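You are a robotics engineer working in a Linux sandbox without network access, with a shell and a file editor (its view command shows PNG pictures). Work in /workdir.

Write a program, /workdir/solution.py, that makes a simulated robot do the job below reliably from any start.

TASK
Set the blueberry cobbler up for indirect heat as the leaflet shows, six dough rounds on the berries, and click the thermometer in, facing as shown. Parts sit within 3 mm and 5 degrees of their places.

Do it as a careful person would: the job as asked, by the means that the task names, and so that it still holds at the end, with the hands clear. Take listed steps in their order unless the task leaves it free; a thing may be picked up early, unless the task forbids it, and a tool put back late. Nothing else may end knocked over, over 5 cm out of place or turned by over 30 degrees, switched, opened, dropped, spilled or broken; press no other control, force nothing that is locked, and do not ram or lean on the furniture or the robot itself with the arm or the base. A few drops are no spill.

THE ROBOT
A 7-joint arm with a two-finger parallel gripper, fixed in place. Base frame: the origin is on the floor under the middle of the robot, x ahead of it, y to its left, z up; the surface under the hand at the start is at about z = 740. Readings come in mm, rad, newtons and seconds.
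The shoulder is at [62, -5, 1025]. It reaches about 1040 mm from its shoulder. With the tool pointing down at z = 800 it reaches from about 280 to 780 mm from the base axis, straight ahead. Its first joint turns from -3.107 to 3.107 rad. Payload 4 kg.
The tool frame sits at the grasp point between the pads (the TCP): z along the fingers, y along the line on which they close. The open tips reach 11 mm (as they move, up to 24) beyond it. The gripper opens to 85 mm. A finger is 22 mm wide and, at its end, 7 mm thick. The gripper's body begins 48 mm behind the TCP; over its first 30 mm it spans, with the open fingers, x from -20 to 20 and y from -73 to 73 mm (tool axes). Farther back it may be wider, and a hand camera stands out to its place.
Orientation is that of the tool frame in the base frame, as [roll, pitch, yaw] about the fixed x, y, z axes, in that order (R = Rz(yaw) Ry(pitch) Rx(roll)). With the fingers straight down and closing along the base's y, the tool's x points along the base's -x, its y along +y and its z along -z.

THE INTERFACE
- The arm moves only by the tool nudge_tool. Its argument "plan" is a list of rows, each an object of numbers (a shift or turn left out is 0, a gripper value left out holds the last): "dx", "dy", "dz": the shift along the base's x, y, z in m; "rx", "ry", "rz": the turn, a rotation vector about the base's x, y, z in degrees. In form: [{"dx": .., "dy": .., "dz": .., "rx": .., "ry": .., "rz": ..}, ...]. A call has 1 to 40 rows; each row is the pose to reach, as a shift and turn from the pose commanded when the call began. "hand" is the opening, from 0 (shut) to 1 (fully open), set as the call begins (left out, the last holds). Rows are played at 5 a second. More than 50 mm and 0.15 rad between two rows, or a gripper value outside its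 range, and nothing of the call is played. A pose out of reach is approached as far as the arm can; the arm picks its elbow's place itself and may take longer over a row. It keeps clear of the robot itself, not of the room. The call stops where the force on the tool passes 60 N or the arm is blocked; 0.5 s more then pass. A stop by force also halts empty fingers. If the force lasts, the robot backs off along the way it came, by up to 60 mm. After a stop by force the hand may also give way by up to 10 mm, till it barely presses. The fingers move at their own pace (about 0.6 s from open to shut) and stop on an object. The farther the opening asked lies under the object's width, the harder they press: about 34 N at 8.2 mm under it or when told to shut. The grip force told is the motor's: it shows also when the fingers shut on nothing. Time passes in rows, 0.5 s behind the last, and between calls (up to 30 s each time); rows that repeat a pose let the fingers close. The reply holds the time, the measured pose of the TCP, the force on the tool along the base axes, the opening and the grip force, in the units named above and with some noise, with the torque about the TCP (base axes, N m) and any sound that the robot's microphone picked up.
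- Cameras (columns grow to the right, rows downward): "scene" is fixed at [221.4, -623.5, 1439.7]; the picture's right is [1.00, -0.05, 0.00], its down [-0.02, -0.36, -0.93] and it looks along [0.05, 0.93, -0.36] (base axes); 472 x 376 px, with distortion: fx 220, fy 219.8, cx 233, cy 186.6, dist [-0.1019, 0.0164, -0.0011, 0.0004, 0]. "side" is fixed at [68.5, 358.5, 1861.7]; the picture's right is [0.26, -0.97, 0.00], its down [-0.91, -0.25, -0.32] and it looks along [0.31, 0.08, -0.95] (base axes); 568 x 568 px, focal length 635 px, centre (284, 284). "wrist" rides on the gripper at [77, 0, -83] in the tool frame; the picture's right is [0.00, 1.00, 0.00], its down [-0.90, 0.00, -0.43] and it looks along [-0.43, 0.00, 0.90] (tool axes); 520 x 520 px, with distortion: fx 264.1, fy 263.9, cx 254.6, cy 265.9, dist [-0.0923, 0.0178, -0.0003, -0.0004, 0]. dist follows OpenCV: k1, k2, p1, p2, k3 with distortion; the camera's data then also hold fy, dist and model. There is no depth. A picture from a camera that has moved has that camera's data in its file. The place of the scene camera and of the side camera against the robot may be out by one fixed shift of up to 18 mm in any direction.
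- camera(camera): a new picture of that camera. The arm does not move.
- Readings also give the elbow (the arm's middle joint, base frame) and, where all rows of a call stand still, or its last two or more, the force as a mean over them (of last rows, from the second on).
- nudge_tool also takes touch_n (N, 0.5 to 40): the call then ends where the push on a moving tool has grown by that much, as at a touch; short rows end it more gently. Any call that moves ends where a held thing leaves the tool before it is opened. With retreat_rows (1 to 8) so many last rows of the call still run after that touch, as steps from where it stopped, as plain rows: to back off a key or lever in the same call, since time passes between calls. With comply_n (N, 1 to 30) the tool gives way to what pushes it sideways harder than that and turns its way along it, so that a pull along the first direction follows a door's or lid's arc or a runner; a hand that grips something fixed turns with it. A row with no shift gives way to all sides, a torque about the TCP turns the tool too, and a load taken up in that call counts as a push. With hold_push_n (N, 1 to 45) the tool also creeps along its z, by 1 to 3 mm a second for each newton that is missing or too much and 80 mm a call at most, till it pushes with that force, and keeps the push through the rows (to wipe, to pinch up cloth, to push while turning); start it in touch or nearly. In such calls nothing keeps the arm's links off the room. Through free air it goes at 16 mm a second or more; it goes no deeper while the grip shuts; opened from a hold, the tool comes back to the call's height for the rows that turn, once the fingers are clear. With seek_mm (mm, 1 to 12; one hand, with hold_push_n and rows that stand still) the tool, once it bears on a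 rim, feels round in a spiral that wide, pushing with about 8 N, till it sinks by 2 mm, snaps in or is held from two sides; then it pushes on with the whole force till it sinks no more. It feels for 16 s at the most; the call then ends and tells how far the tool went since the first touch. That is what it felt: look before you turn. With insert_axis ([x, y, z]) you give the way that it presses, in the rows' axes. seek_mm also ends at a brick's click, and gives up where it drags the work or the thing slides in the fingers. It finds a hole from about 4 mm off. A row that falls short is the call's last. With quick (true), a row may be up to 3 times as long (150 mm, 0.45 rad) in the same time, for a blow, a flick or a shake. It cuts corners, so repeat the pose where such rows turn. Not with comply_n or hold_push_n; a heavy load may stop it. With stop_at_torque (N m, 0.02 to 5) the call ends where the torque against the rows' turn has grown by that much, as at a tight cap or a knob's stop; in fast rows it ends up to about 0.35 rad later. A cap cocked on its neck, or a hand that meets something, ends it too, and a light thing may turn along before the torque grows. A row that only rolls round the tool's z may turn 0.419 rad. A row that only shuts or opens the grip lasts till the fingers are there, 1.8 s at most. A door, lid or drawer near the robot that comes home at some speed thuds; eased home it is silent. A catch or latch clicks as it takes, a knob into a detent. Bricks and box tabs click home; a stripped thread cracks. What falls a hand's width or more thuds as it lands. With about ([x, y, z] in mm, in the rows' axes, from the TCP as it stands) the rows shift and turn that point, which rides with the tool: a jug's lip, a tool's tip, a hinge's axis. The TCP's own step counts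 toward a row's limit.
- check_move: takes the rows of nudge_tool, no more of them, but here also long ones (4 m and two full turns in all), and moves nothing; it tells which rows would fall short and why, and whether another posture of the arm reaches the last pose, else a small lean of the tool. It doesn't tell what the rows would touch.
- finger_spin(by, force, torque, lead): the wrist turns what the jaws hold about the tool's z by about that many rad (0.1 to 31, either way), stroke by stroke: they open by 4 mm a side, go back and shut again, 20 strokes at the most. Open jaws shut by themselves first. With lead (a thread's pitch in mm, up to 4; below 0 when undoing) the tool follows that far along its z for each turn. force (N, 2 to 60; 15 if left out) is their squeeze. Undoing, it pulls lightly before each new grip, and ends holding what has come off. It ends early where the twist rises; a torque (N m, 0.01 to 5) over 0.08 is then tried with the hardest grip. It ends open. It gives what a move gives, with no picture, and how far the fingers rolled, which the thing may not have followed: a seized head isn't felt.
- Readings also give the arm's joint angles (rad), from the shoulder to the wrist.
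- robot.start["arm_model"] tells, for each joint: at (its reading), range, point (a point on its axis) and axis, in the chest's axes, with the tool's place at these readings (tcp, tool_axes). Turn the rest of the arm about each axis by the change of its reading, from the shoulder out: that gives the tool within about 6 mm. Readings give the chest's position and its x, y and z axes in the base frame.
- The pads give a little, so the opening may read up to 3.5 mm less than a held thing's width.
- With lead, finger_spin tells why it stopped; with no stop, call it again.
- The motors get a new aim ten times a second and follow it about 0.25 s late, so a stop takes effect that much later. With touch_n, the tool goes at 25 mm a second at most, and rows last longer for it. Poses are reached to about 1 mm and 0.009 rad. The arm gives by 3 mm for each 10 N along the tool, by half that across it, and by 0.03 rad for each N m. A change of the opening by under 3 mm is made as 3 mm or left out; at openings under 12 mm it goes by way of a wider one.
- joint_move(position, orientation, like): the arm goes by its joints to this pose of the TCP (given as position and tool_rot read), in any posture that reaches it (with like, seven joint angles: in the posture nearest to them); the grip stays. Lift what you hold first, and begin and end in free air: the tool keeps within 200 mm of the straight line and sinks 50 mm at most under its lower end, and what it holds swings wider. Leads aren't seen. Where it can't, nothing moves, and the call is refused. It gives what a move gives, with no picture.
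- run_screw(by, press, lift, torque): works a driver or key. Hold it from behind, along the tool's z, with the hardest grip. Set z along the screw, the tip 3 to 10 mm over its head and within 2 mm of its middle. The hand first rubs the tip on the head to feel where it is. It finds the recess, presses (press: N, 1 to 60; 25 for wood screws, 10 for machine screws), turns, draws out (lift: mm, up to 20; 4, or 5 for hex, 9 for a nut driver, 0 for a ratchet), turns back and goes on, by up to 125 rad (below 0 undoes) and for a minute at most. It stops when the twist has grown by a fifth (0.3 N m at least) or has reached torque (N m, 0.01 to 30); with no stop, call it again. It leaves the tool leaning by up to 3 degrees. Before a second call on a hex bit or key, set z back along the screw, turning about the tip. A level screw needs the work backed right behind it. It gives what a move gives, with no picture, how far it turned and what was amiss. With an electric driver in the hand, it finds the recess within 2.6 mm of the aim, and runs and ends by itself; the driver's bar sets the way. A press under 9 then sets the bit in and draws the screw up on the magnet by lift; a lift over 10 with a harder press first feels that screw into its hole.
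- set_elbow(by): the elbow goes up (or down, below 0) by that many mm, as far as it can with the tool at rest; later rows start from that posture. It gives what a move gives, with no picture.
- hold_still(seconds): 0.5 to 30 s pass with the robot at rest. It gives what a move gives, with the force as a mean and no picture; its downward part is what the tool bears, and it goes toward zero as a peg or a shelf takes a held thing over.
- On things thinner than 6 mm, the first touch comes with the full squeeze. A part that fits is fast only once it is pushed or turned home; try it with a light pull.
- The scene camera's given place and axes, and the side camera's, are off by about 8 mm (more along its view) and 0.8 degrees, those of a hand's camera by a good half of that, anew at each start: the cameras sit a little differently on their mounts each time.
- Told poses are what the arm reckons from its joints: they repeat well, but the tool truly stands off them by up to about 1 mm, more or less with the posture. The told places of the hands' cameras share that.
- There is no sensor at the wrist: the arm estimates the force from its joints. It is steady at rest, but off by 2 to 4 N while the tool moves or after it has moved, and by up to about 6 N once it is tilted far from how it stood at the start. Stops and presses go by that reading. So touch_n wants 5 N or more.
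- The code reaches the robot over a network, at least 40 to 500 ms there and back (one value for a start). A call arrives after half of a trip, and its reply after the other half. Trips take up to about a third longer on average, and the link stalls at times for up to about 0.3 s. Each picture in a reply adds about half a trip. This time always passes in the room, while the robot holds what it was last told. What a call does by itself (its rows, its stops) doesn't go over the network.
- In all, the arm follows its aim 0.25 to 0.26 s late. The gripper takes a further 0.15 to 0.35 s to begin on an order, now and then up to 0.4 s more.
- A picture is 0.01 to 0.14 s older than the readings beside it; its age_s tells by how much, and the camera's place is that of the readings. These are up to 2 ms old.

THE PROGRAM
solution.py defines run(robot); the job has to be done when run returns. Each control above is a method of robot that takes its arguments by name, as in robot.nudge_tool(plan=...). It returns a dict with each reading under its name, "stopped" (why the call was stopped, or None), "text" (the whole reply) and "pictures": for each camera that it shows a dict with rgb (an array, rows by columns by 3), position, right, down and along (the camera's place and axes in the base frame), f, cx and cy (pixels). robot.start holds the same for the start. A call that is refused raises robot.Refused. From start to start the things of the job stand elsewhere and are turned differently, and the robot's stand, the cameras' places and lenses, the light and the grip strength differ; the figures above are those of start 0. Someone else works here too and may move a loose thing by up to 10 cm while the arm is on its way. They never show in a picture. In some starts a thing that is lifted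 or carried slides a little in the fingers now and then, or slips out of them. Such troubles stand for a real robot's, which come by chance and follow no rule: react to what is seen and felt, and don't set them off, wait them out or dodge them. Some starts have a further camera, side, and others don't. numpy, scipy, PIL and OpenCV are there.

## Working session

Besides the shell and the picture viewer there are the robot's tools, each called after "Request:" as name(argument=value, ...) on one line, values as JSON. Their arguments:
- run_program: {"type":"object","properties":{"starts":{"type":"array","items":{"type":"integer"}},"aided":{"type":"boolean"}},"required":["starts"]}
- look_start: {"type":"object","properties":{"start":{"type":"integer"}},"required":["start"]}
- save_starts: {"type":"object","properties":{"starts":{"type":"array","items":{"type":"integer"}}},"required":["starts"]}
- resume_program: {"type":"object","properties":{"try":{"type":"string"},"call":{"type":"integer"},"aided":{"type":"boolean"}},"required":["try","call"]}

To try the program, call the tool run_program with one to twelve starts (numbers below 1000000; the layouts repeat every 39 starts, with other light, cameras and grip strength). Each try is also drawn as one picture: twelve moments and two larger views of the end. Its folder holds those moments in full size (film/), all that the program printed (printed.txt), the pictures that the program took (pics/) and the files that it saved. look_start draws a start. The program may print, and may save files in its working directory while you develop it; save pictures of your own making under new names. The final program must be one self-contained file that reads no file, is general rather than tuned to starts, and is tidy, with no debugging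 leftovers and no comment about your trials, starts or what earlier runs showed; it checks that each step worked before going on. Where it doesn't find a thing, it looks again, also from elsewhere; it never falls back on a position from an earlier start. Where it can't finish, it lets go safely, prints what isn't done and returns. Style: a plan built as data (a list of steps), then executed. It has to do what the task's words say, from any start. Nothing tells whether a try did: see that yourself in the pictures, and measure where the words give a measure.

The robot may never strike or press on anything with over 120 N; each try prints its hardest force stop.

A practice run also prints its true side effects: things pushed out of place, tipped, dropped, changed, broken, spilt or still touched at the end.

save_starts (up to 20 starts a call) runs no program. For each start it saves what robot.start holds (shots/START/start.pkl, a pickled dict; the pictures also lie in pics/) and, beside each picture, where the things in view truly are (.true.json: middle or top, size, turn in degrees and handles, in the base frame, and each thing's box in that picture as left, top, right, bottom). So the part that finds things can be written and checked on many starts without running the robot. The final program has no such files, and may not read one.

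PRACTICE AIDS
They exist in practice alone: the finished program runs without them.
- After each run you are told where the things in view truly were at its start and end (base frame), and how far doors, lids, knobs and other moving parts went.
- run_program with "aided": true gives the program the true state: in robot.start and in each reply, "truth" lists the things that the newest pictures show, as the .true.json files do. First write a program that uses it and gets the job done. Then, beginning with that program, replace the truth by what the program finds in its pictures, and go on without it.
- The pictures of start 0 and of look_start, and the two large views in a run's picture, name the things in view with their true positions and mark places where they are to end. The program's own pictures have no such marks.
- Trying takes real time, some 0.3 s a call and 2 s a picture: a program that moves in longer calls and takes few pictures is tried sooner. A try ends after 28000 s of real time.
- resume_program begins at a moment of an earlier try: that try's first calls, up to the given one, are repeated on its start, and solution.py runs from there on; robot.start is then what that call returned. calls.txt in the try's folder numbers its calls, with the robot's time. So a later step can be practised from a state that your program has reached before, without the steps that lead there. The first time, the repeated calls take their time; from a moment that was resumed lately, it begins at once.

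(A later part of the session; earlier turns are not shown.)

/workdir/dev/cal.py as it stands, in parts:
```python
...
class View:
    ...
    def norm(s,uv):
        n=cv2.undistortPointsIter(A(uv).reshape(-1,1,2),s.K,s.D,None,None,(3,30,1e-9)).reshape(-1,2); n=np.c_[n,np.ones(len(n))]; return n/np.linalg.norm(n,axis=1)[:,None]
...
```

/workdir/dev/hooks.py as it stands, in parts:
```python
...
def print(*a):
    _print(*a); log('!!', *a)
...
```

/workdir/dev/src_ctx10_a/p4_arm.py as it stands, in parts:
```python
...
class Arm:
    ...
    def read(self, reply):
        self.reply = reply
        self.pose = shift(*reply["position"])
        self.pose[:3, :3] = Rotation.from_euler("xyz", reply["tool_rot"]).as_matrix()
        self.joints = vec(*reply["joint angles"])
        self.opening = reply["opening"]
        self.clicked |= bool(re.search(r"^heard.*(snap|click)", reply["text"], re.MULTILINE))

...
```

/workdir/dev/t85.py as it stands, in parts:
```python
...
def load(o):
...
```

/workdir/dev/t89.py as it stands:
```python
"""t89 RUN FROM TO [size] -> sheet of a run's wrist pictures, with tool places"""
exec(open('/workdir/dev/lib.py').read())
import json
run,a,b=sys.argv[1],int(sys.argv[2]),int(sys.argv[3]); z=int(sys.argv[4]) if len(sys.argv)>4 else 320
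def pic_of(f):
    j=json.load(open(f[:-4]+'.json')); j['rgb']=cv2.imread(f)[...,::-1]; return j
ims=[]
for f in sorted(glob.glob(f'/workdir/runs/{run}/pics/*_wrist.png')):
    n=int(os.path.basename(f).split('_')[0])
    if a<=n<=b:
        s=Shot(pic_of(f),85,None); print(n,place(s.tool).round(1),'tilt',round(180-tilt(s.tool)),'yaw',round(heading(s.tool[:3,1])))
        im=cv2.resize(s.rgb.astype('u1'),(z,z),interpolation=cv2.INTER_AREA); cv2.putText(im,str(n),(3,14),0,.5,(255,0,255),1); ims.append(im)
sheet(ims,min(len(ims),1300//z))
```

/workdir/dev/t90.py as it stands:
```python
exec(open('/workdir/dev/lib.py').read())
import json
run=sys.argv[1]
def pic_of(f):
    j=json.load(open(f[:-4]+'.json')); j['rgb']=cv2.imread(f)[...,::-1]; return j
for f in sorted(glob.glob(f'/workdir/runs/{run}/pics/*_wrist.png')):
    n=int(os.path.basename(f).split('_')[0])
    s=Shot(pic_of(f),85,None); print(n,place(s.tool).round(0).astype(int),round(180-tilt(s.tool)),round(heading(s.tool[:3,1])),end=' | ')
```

```bash
cd /workdir && for s in 129 133 138; do echo "== $s"; python3 dev/t90.py 054_start$s | tr '|' '\n' | awk '{printf "%s |", $0} END {print ""}' | cut -c1-2600; done
python3 - <<'EOF'
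import numpy as np
# start 130: which unrounded truths are consistent with the rounded report (thermometer is fixed in the grate's socket)
rng=np.random.default_rng(0); N=2000000
U=lambda *s: rng.uniform(-.5,.5,(N,*s))
g=np.array([539,-450])+U(2); a=np.radians(177+U())
def W(p): return g+np.c_[np.cos(a)*p[0]-np.sin(a)*p[1], np.sin(a)*p[0]+np.cos(a)*p[1]]
d=W((130.5,-78))-np.array([411,-366])
for tol in (.5,.8,1.2):
    ok=(abs(d)<tol).all(1); print('tol',tol,'consistent share',ok.mean().round(3))
    if ok.sum()<50: continue
    for r in [(609,-480),(500,-419),(556,-423),(610,-424),(498,-474),(553,-477)]:
        e=np.min([np.linalg.norm(W((x-14,y))-(np.array(r)+U(2)),axis=1)[ok] for x in(-56,0,56) for y in(-28,28)],0)
        print('  ',r,'mean %.1f  max %.1f  P(>3) %.2f'%(e.mean(),e.max(),(e>3).mean()))
EOF
```

```text
== 129
0 [ 264  433 1004] 0 90  | 3 [ 375  316 1133] 25 -45  | 6 [465 420 999] 10 -150  | 8 [350 392 953] 35 -100  | 11 [449 327 999] 10 -50  | 13 [ 498  384 1006] 10 -5  | 16 [540 323 999] 10 45  | 19 [ 411   58 1078] 10 -81  | 21 [ 309  325 1078] 10 -38  | 24 [ 371  597 1077] 10 -27  | 27 [450 660 908] 16 -30  | 31 [500 648 822] 24 -77  | 33 [501 648 794] 24 -77  | 37 [450 660 909] 16 -31  | 39 [490 658 899] 22 -33  | 42 [549 658 822] 35 -77  | 44 [549 658 794] 35 -78  | 49 [548 658 832] 35 -77  | 53 [576 365 829] 35 -3  | 64 [437 381 963] 10 -93  | 66 [538  -1 926] 10 -90  | 70 [599  -3 833] 0 -89  | 72 [599  -3 806] 0 -88  | 77 [599  -4 845] 0 -89  | 81 [497 378 846] 0 -93  | 89 [437 381 963] 10 -93  | 91 [436 383 943] 10 -93  | 94 [267  59 947] 10 -30  | 98 [373 107 846] 13 177  | 100 [367 107 818] 13 177  | 104 [362 108 857] 13 176  | 107 [433 381 887] 13 -3  | 115 [436 381 964] 10 -93  | 117 [312 390 921] 30 -93  | 119 [359 403 864] 10 -30  | 122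 [255 462 863] 10 -30  | 125 [337 485 833] 0 -38  | 127 [337 486 796] 0 -38  | 137 [471 379 860] 0 -86  | 142 [437 382 963] 10 -93  | 144 [270 217 864] 10 -33  | 146 [169 283 864] 10 -33  | 150 [254 301 832] 0 -30  | 152 [253 301 797] 0 -30  | 161 [473 436 860] 0 -3  | 165 [437 382 964] 10 -93  | 168 [339 224 864] 10 -41  | 170 [248 305 863] 10 -42  | 173 [335 310 832] 0 -37  | 175 [335 310 796] 0 -37  | 185 [467 325 860] 0 -3  | 190 [437 382 963] 10 -93  | 192 [283 325 863] 10 -26  | 194 [175 377 864] 10 -26  | 197 [256 406 832] 0 -30  | 199 [256 406 798] 2 -30  | 211 [525 378 859] 0 -86  | 216 [437 381 964] 10 -93  | 218 [288 403 863] 10 -22  | 220 [176 449 864] 10 -22  | 223 [258 483 833] 2 -23  | 225 [255 482 797] 0 -22  | 234 [530 433 860] 0 -48  | 238 [437 381 964] 10 -93  | 240 [300 484 855] 10 -20  | 243 [188 525 856] 10 -20  | 246 [265 561 825] 0 -15  | 248 [266 561 789] 0 -15  | 257 [524 321 859] 0 -48  | 261 [437 382 964] 10 -93  | 263 [437 381 963] 10 -93  | 265 [313 682 853] 10 -16  | 267 [197 715 853] 10 -16  | 271 [267 754 815] 23 -28  | 273 [267 753 779] 23 -29  | 277 [267 753 806] 23 -29  | 281 [602  47 792] 12 5  | 289 [546 -15 854] 10 -85  | 291 [535 104 853] 10 -85  | 295 [602  57 814] 51 -175  | 298 [600  58 778] 51 -175  | 302 [601  58 806] 51 -175  | 306 [399 247 853] 40 57  | 312 [398 246 830] 40 57  | 334 [437 381 963] 10 -93  |  |
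== 133
0 [ 446 -103 1071] 0 90  | 3 [ 490 -115 1133] 25 -105  | 6 [691   1 990] 10 -160  | 8 [627  65 944] 35 -145  | 11 [651 -51 991] 10 -95  | 13 [702 -43 999] 7 -50  | 16 [ 677 -107  991] 10 -35  | 19 [ 438 -228 1070] 10 -121  | 21 [ 546   44 1070] 10 -85  | 24 [ 743  193 1062] 16 -74  | 27 [842 123 899] 22 -81  | 31 [872 188 822] 35 -46  | 33 [872 189 794] 35 -46  | 38 [872 189 832] 35 -46  | 43 [657   3 833] 35 -45  | 53 [676  -1 964] 10 -135  | 55 [ 441 -330  925] 10 -131  | 59 [ 487 -370  834] 0 -95  | 63 [ 441 -329  925] 10 -131  | 65 [ 501 -313  925] 10 -126  | 68 [ 551 -350  834] 0 -95  | 70 [ 551 -349  806] 0 -95  | 75 [ 551 -349  844] 0 -95  | 79 [719 -44 845] 0 -135  | 87 [676  -2 964] 10 -136  | 89 [676   0 943] 10 -135  | 92 [ 314 -124  948] 10 -116  | 95 [ 430 -194  845] 13 145  | 98 [ 427 -190  819] 13 145  | 103 [ 421 -188  857] 13 145  | 107 [674   1 887] 13 -45  | 115 [677  -1 963] 10 -136  | 117 [589  89 921] 30 -136  | 119 [665 107 859] 10 -74  | 122 [633 222 860] 10 -74  | 125 [704 182 830] 5 -75  | 129 [706 185 794] 10 -74  | 141 [696 -24 860] 12 -128  | 146 [677  -1 964] 10 -136  | 148 [474   7 864] 10 -80  | 150 [455 126 863] 10 -81  | 154 [525  76 832] 0 -83  | 156 [525  77 797] 0 -82  | 160 [526  76 823] 0 -82  | 167 [740  13 860] 0 -90  | 171 [677  -1 964] 10 -135  | 174 [529  73 863] 10 -74  | 176 [496 188 864] 10 -74  | 179 [572 148 832] 0 -67  | 181 [572 148 797] 0 -67  | 193 [660 -64 860] 0 -90  | 198 [676  -1 963] 10 -135  | 200 [617 205 856] 10 -64  | 202 [565 313 856] 10 -64  | 206 [646 286 824] 0 -68  | 208 [647 286 789] 0 -68  | 216 [738 -65 860] 0 -128  | 221 [676  -1 964] 10 -135  | 225 [579   7 864] 10 -82  | 227 [563 127 863] 10 -82  | 231 [629  74 832] 12 -82  | 233 [628  74 797] 12 -82  | 243 [776 -25 860] 12 -90  | 248 [676  -1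 963] 10 -135  | 250 [482 -76 860] 10 -92  | 252 [485  44 860] 10 -92  | 255 [537 -36 827] 18 -111  | 258 [540 -26 792] 20 -111  | 268 [ 699 -104  860] 0 -90  | 273 [676  -1 964] 10 -136  | 275 [676  -1 963] 10 -135  | 277 [791 276 847] 16 -65  | 279 [740 383 847] 16 -65  | 282 [816 365 814] 56 -100  | 284 [817 365 778] 56 -100  | 289 [817 366 804] 56 -100  | 292 [ 572 -356  785] 55 169  | 302 [ 484 -382  851] 10 -126  | 304 [ 555 -284  851] 10 -126  | 308 [ 574 -362  815] 51 144  | 310 [ 575 -361  778] 51 144  | 314 [ 574 -362  805] 51 144  | 318 [ 549 -102  852] 40 135  | 323 [ 550 -102  828] 40 135  | 345 [676  -1 964] 10 -135  |  |
== 138
0 [ 420  188 1001] 0 90  | 3 [ 490  116 1132] 25 -75  | 6 [707  38 981] 10 -157  | 8 [638  98 934] 35 -142  | 11 [669 -17 981] 10 -92  | 14 [710   0 988] 11 -12  | 16 [698 -71 981] 10 -32  | 19 [ 456 -196 1060] 10 -116  | 21 [ 564   79 1060] 10 -81  | 24 [ 731  217 1039] 22 -72  | 27 [868 130 888] 28 -81  | 31 [900 233 821] 35 -54  | 33 [900 233 793] 35 -54  | 38 [900 232 831] 35 -54  | 43 [816  75 833] 35 -135  | 52 [699  32 963] 10 -135  | 55 [ 438 -237  925] 10 -122  | 59 [ 490 -270  833] 0 -140  | 61 [ 492 -270  806] 0 -140  | 66 [ 491 -270  843] 0 -140  | 70 [743 -11 845] 0 -135  | 78 [699  31 963] 10 -135  | 81 [698  32 942] 10 -135  | 83 [ 331 -112  948] 10 -113  | 87 [ 444 -186  845] 13 138  | 89 [ 439 -182  819] 13 138  | 94 [ 436 -179  856] 13 138  | 98 [696  34 887] 13 -45  | 106 [699  31 963] 10 -135  | 109 [611 121 920] 30 -135  | 111 [678 -11 998] 10 -91  | 113 [686  42 896] 13 -45  | 116 [690  38 870] 13 -45  | 120 [694  35 906] 13 -45  | 125 [697  34 887] 13 -45  | 133 [699  32 963] 10 -135  | 135 [611 121 920] 30 -135  | 137 [434  10 862] 10 -79  | 140 [412 128 861] 10 -79  | 143 [485  68 829] 13 -73  | 145 [482  74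 794] 13 -74  | 158 [722  11 859] 12 38  | 163 [700  32 963] 10 -135  | 165 [631 170 862] 10 -68  | 167 [585 280 861] 10 -68  | 171 [658 241 829] 36 -15  | 173 [661 240 792] 36 -15  | 184 [762  38 858] 35 -8  | 188 [699  32 963] 10 -135  | 191 [531 -19 864] 10 -85  | 193 [520 100 862] 10 -85  | 196 [586  45 832] 0 -82  | 198 [586  46 795] 0 -83  | 210 [684 -31 858] 0 -45  | 215 [699  32 962] 10 -135  | 219 [590  31 863] 10 -80  | 221 [569 148 863] 10 -80  | 224 [637 100 832] 12 -98  | 227 [637  99 796] 12 -98  | 235 [760 -29 858] 12 -127  | 239 [699  32 963] 10 -135  | 242 [545  77 862] 10 -74  | 244 [512 193 863] 10 -74  | 247 [585 150 833] 11 -75  | 249 [585 151 797] 12 -75  | 252 [545  77 863] 10 -74  | 254 [512 193 863] 10 -74  | 256 [504  25 862] 10 -79  | 259 [481 142 863] 10 -79  | 261 [551  97 833] 10 -75  | 263 [550  95 795] 12 -75  | 270 [550  94 821] 12 -75  | 277 [799   9 858] 12 -90  | 281 [699  32 963] 10 -135  | 283 [674 132 863] 10 -111  | 285 [642 212 863] 10 -76  | 289 [716 168 832] 0 -75  | 291 [717 168 796] 0 -75  | 301 [722 -71 860] 0 -90  | 306 [699  32 963] 10 -135  | 308 [699  31 963] 10 -135  | 310 [794 289 835] 22 -64  | 312 [740 396 835] 22 -64  | 315 [831 375 814] 34 -66  | 317 [831 374 778] 34 -66  | 321 [832 375 804] 34 -66  | 326 [ 558 -156  790] 23 162  | 333 [ 480 -201  853] 10 -108  | 335 [517 -87 853] 10 -108  | 340 [ 554 -172  813] 51 -19  | 342 [ 555 -172  778] 51 -16  | 346 [ 555 -172  804
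tol 0.5 consistent share 0.0
tol 0.8 consistent share 0.025
   (609, -480) mean 2.1  max 3.2  P(>3) 0.00
   (500, -419) mean 2.4  max 3.4  P(>3) 0.03
   (556, -423) mean 2.2  max 3.0  P(>3) 0.00
   (610, -424) mean 1.2  max 2.3  P(>3) 0.00
   (498, -474) mean 3.4  max 4.4  P(>3) 0.85
   (553, -477) mean 2.3  max 3.5  P(>3) 0.03
tol 1.2 consistent share 0.154
   (609, -480) mean 2.1  max 3.5  P(>3) 0.01
   (500, -419) mean 2.3  max 3.4  P(>3) 0.01
   (556, -423) mean 2.1  max 3.0  P(>3) 0.00
   (610, -424) mean 1.3  max 2.6  P(>3) 0.00
   (498, -474) mean 3.3  max 4.4  P(>3) 0.76
   (553, -477) mean 2.3  max 3.5  P(>3) 0.03
```

```bash
cd /workdir && cat > dev/r054.txt <<'EOF'
129 | 497 362 -93 | 498 377 87 | 498 378 -93 | 498 378 87 | 529 432 525 376 473 435 470 379 523 320 467 324 | 412 236 -94
130 | 539 -450 177 | 554 -449 177 | 554 -451 177 | 554 -449 -3 | 609 -480 500 -419 556 -423 610 -424 498 -474 553 -477 | 411 -366 178
131 | 357 -444 177 | 371 -445 -3 | 372 -445 -3 | 372 -445 177 | 373 -417 315 -470 427 -476 430 -420 318 -414 370 -473 | 231 -359 177
132 | 452 -446 -178 | 467 -446 -178 | 468 -447 2 | 468 -447 2 | 469 -475 411 -421 467 -418 525 -472 413 -477 523 -416 | 319 -373 -177
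133 | 709 -54 -135 | 720 -43 -135 | 720 -44 -136 | 719 -44 45 | 740 -65 661 -63 740 14 700 -26 779 -25 699 -104 | 562 -90 -135
134 | 452 -440 176 | 467 -441 -4 | 467 -441 176 | 468 -442 -4 | 410 -466 525 -417 469 -413 465 -469 413 -409 521 -473 | 327 -353 176
135 | 540 480 -88 | 540 495 92 | 539 495 92 | 540 494 92 | 511 494 509 549 513 438 566 496 570 439 566 552 | 466 347 -88
136 | 579 496 -93 | 580 510 87 | 579 510 -94 | 580 510 87 | 609 508 604 452 552 511 548 456 610 565 555 567 | 494 370 -93
137 | 640 135 -92 | 640 149 -93 | 641 148 -93 | 640 149 87 | 666 91 672 203 614 205 669 147 610 92 613 149 | 557 7 -92
138 | 732 -23 -135 | 742 -12 -135 | 742 -12 -135 | 744 -12 -135 | 763 46 803 8 723 7 723 -72 763 -32 684 -32 | 584 -59 -135
EOF
cat > dev/bias.py <<'EOF'
import sys, numpy as np
np.set_printoptions(precision=2,suppress=True,linewidth=200)
E=[]
for l in sys.stdin:
    if not l.strip(): continue
    n,g,s,t,d,r,h=[np.array(p.split(),float) for p in l.split('|')]
    a=np.radians(g[2]); R=np.array([[np.cos(a),np.sin(a)],[-np.sin(a),np.cos(a)]])
    L=lambda p:R@(p[:2]-g[:2])+(14,0)
    rs=np.array([L(p) for p in r.reshape(6,2)]); sp=np.c_[np.clip(np.round(rs[:,0]/56),-1,1)*56,np.sign(rs[:,1])*28]
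    E.append(np.r_[L(s),L(t),L(d),(rs-sp).mean(0),L(h)-(144.5,-78)]); print(int(n[0]),E[-1])
print('     shield xy, trivet xy, dish xy, rounds xy, thermo xy'); print('mean',np.mean(E,0)); print('sd  ',np.std(E,0))
EOF
python3 dev/bias.py < dev/r054.txt; echo; cat dev/rep.py | head -60; ls runs | cut -c1-3 | sort | uniq -c | tail -15
```

```text
129 [-1.03  0.21 -2.03  0.16 -2.03  0.16 -1.69  0.01 -0.22 -0.29]
130 [-0.93 -1.78 -1.03  0.21 -0.93 -1.78 -1.29 -1.3   1.72  0.81]
131 [-0.03  0.27 -1.03  0.21 -1.03  0.21 -1.2   0.2  -0.22 -0.29]
132 [-0.99  0.52 -1.96  1.56 -1.96  1.56 -1.97  1.06 -0.13  0.4 ]
133 [-1.56  0.   -0.85  0.71 -0.14  0.   -0.14  1.18 -1.1  -0.49]
134 [-1.03 -0.05 -1.03 -0.05 -2.1   0.88 -1.21  0.11  0.26 -0.07]
135 [-0.99  0.52 -1.03 -0.48  0.01  0.49 -0.69 -0.32 -0.16 -0.6 ]
136 [-0.03  0.27  0.02 -0.73 -0.03  0.27  0.15 -0.06 -0.22 -0.29]
137 [ 0.01 -0.49  0.97  0.55  0.01 -0.49  1.15  0.22  0.32 -0.48]
138 [-0.85 -0.71 -0.85 -0.71 -2.26  0.71 -1.32  0.47 -0.39 -1.2 ]
     shield xy, trivet xy, dish xy, rounds xy, thermo xy
mean [-0.74 -0.12 -0.88  0.14 -1.05  0.2  -0.82  0.16 -0.02 -0.25]
sd   [0.51 0.67 0.83 0.66 0.92 0.84 0.9  0.66 0.68 0.52]

"""rep.py RUNPREFIX [-v]: compact report of runs"""
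import glob,sys,re,pickle,numpy as np,os
np.set_printoptions(precision=1,suppress=True,linewidth=200)
for d in sorted(glob.glob('/workdir/runs/'+sys.argv[1]+'*')):
    if not os.path.exists(d+'/log.txt'): print(d,'no log'); continue
    L=open(d+'/log.txt').read().splitlines(); print('#####',d[14:],L[-2][:60] if len(L)>1 else '')
    step=''; RS=[]
    for l in L:
        show=False
        if l.startswith('=='): step=l[3:28]; moves=0; continue
        m=re.search(r'err \[(.*?)\]',l); e=np.array(m.group(1).split(),float) if m else None
        if l.startswith('  shut') and 33<float(l.split()[1])<44: RS.append(l.split()[1][:-1]+'/'+l.split()[2][:-1])
        if l.startswith('!!') and 'Done' not in l or re.search('nudge|lost|elbow|refused|poke',l) and 'snap' not in l and not ('nudge' in l and ('thermo' in step and 'changed' in l or 'dough' in step and 'row 3: the held' in l)): show=True
        if ' hold ' in l and ('True' in l or 'None' in l or (e is not None and abs(e).max()>3)): show=True
        if re.search(r'#\d+ near',l) and e is not None and abs(e).max()>2: show=True
        if ' sits ' in l and float(l.split('miss ')[1].split()[0])>2.1: show=True
        if '  grip ' in l and (max(map(float,l.split('(')[1].strip(')').split()))>1.5): show=True
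        if ' down ' in l and abs(float(l.split()[3]))>1.7: show=True
        if '  way ' in l and float(l.split()[-1])<10: show=True
        if '  tip ' in l and float(l.split(']')[0].split()[-1])>-7.1: show=True
        if 'snap' in l: print('  snap',l.split('(')[3][:-1])
        if show: print(step[4:].ljust(20),l.strip()[:150])

    print('  rounds',*RS)
    f=open(d+'/shots.pkl','rb')
    while True:
        try: last=pickle.load(f)
        except EOFError: break
    T=last['truth']; g=[t for t in T if 'baking' in t['name']]
    if g:
        g=g[0]; a=np.radians(g['yaw']); R=np.array([[np.cos(a),np.sin(a)],[-np.sin(a),np.cos(a)]]); out=[]
        for t in T:
            p=R@(np.array(t['centre'])-g['centre'])[:2]+(14,0); k=t['name'].split()[-1]
            if k=='round': p=p-(np.clip(np.round(p[0]/56),-1,1)*56,np.sign(p[1])*28)
            elif k=='thermometer': p=p-(144.5,-78)
            elif k not in('shield','trivet','dish'): continue
            out.append('%s %.1f z%d'%(k[:3],np.hypot(*p),t['centre'][2])+('' if k=='round' else ' a%d'%((t['yaw']-g['yaw']+(180 if k[1]=='h' and k[0]=='t' else 90))%(360 if k=='thermometer' else 180)-(180 if k=='thermometer' else 90)))+(' TILT%d'%t['tilt'] if t['tilt']>1 else ''))
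        print('  END',' | '.join(out))
      4 040
      1 041
      1 042
      8 043
      8 044
      8 045
      4 046
     10 047
     12 048
     10 049
      8 050
     10 051
      2 052
     10 053
     10 054
```

```bash
cd /workdir && python3 dev/t89.py 054_start133 55 70 260 && cp dev/v2.png dev/v3.png && python3 dev/t89.py 054_start129 27 44 210 && cp dev/v2.png dev/v4.png && python3 dev/t89.py 054_start138 242 263 260 && python3 - <<'EOF'
import cv2,numpy as np
ims=[cv2.imread(f'/workdir/dev/{n}.png') for n in ('v4','v3','v2')]
w=max(i.shape[1] for i in ims)
cv2.imwrite('/workdir/dev/v5.png',np.vstack([np.pad(i,((0,8),(0,w-i.shape[1]),(0,0))) for i in ims]))
EOF
```

```text
55 [ 440.5 -329.9  925.5] tilt 10 yaw -131
59 [ 486.9 -369.6  833.6] tilt 0 yaw -95
63 [ 440.7 -329.3  925.5] tilt 10 yaw -131
65 [ 501.  -313.1  925.2] tilt 10 yaw -126
68 [ 550.9 -349.7  833.8] tilt 0 yaw -95
70 [ 550.9 -349.5  806. ] tilt 0 yaw -95
27 [449.9 660.3 908.4] tilt 16 yaw -30
31 [500.4 648.3 822. ] tilt 24 yaw -77
33 [501.1 648.3 793.7] tilt 24 yaw -77
37 [450.  659.8 909. ] tilt 16 yaw -31
39 [489.9 658.4 899.4] tilt 22 yaw -33
42 [548.8 657.7 821.8] tilt 35 yaw -77
44 [549.  658.2 793.9] tilt 35 yaw -78
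242 [545.3  77.4 862. ] tilt 10 yaw -74
244 [512.1 192.7 862.7] tilt 10 yaw -74
247 [584.5 150.4 833.1] tilt 11 yaw -75
249 [584.9 150.6 796.6] tilt 12 yaw -75
252 [544.7  76.6 862.7] tilt 10 yaw -74
254 [512.  192.7 862.8] tilt 10 yaw -74
256 [503.5  24.8 862.2] tilt 10 yaw -79
259 [480.9 142.4 862.8] tilt 10 yaw -79
261 [550.7  96.9 833. ] tilt 10 yaw -75
263 [550.3  95.1 795.4] tilt 12 yaw -75
```

View /workdir/dev/v5.png

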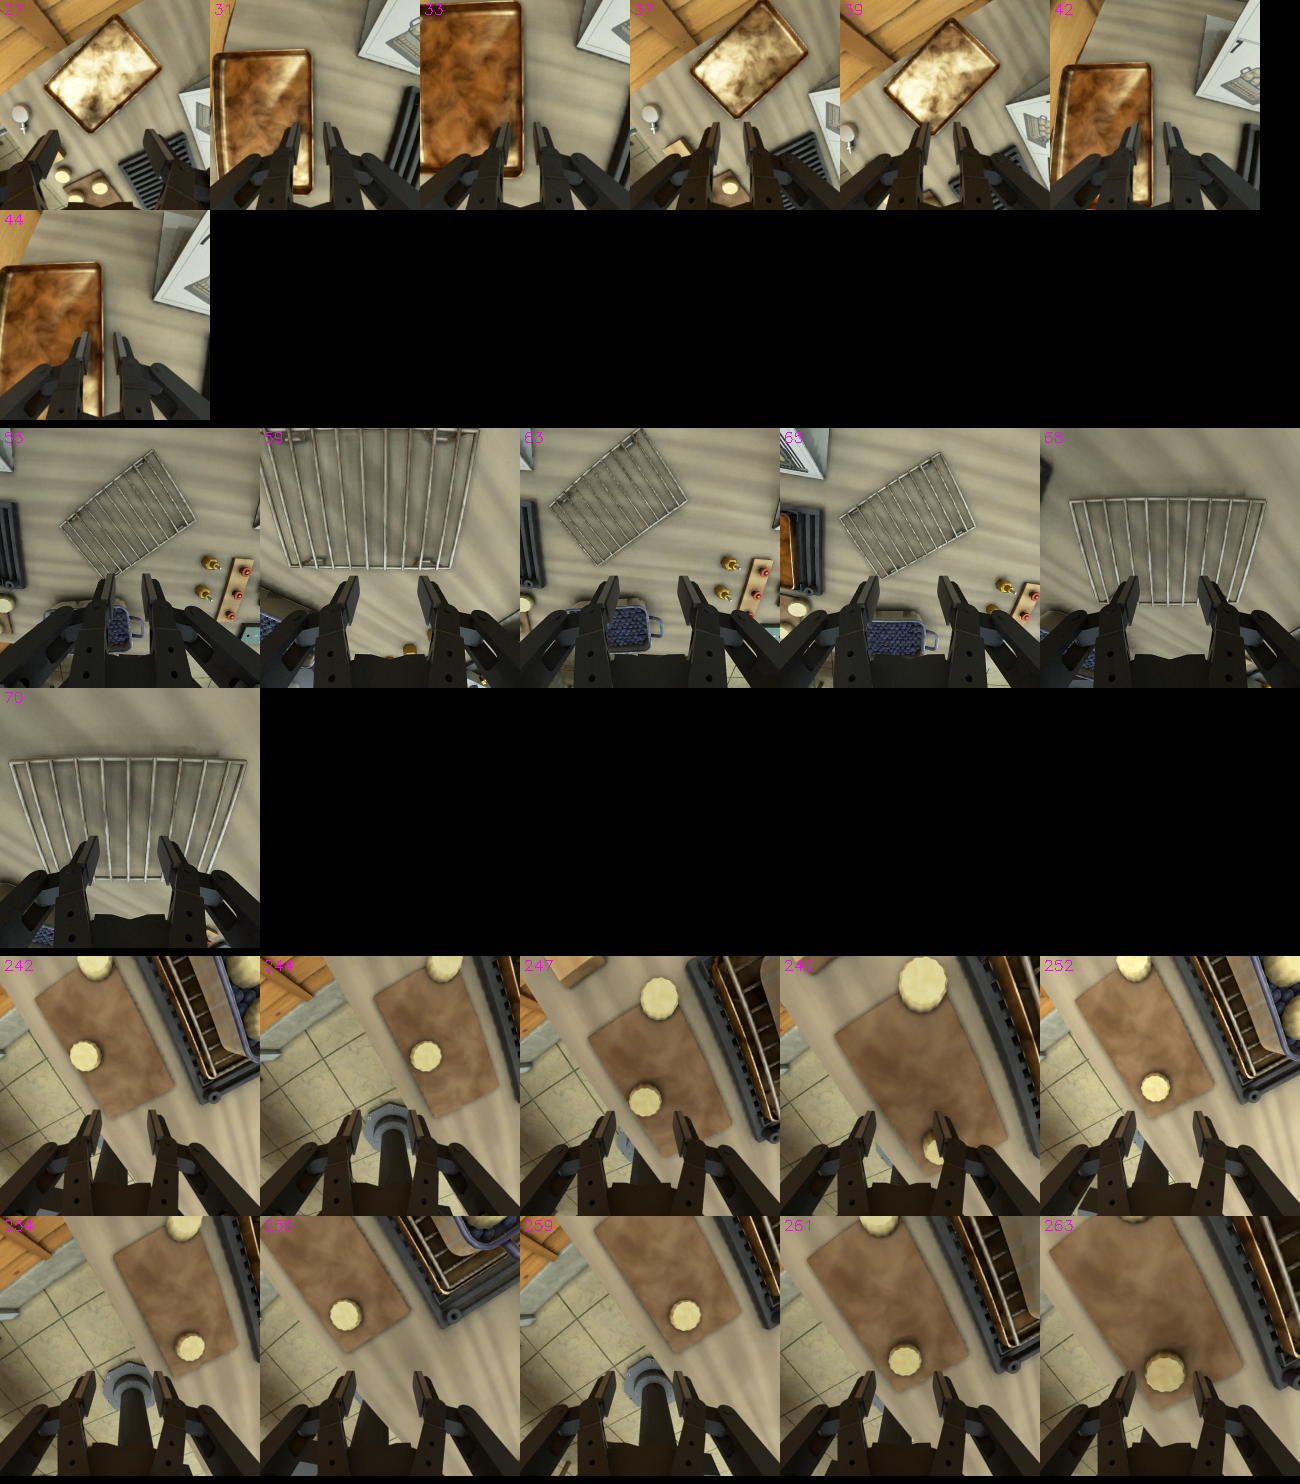

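```bash
cd /workdir; cat > dev/bias2.py <<'EOF'
import glob,sys,pickle,numpy as np,os
np.set_printoptions(precision=2,suppress=True,linewidth=200)
E=[]
for d in sorted(sum((glob.glob('/workdir/runs/'+p+'*') for p in sys.argv[1:]),[])):
    if not os.path.exists(d+'/shots.pkl') or 'Done' not in open(d+'/printed.txt').read(): continue
    f=open(d+'/shots.pkl','rb')
    while True:
        try: last=pickle.load(f)
        except EOFError: break
    T=last['truth']
    if not T: continue
    g=[t for t in T if 'baking' in t['name']]
    if not g: continue
    g=g[0]; a=np.radians(g['yaw']); R=np.array([[np.cos(a),np.sin(a)],[-np.sin(a),np.cos(a)]]); o={}
    for t in T:
        p=R@(np.array(t['centre'])-g['centre'])[:2]+(14,0); k=t['name'].split()[-1]
        if k=='round': p=p-(np.clip(np.round(p[0]/56),-1,1)*56,np.sign(p[1])*28)
        elif k=='thermometer': p=p-(144.5,-78)
        o.setdefault(k,[]).append(p)
    E.append(np.concatenate([np.mean(o.get(k,[[np.nan]*2]),0) for k in('shield','trivet','dish','round','thermometer')]))
print(len(E),'runs; shield, trivet, dish, rounds, thermo'); print('mean',np.nanmean(E,0)); print('sd  ',np.nanstd(E,0)); print(g)
EOF
for p in "043 044 045 046" "048 049" "050 052 053"; do python3 dev/bias2.py $p; done
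```

```text
27 runs; shield, trivet, dish, rounds, thermo
mean [-0.02  0.22 -0.37  0.55  0.02  0.19 -0.13  0.35  0.26  0.17]
sd   [0.75 0.77 1.33 0.92 0.86 0.68 0.59 0.55 0.69 0.7 ]
{'name': 'iron baking grate', 'centre': [493.0, 437.0, 757.0], 'size': [292.0, 192.0, 34.0], 'yaw': -87.0, 'tilt': 0, 'foot_top_z': [740.0, 774.0]}
21 runs; shield, trivet, dish, rounds, thermo
mean [-0.32  0.29 -0.47  0.52 -0.32  0.19 -0.19  0.44  0.44 -0.14]
sd   [0.5  0.68 0.81 0.81 0.75 0.84 0.54 0.63 0.71 0.69]
{'name': 'iron baking grate', 'centre': [732.0, -23.0, 757.0], 'size': [292.0, 192.0, 34.0], 'yaw': -135.0, 'tilt': 0, 'foot_top_z': [740.0, 774.0]}
20 runs; shield, trivet, dish, rounds, thermo
mean [-0.2  -0.14 -0.47 -0.02 -0.38 -0.2  -0.24 -0.13  0.09 -0.18]
sd   [0.92 0.93 0.8  0.88 0.69 0.85 0.59 0.63 0.57 0.75]
{'name': 'iron baking grate', 'centre': [593.0, -449.0, 757.0], 'size': [292.0, 192.0, 34.0], 'yaw': -179.0, 'tilt': 0, 'foot_top_z': [740.0, 774.0]}
```

```bash
cd /workdir; cmp solution.py dev/final_054.py && echo same
```

```text
same
```

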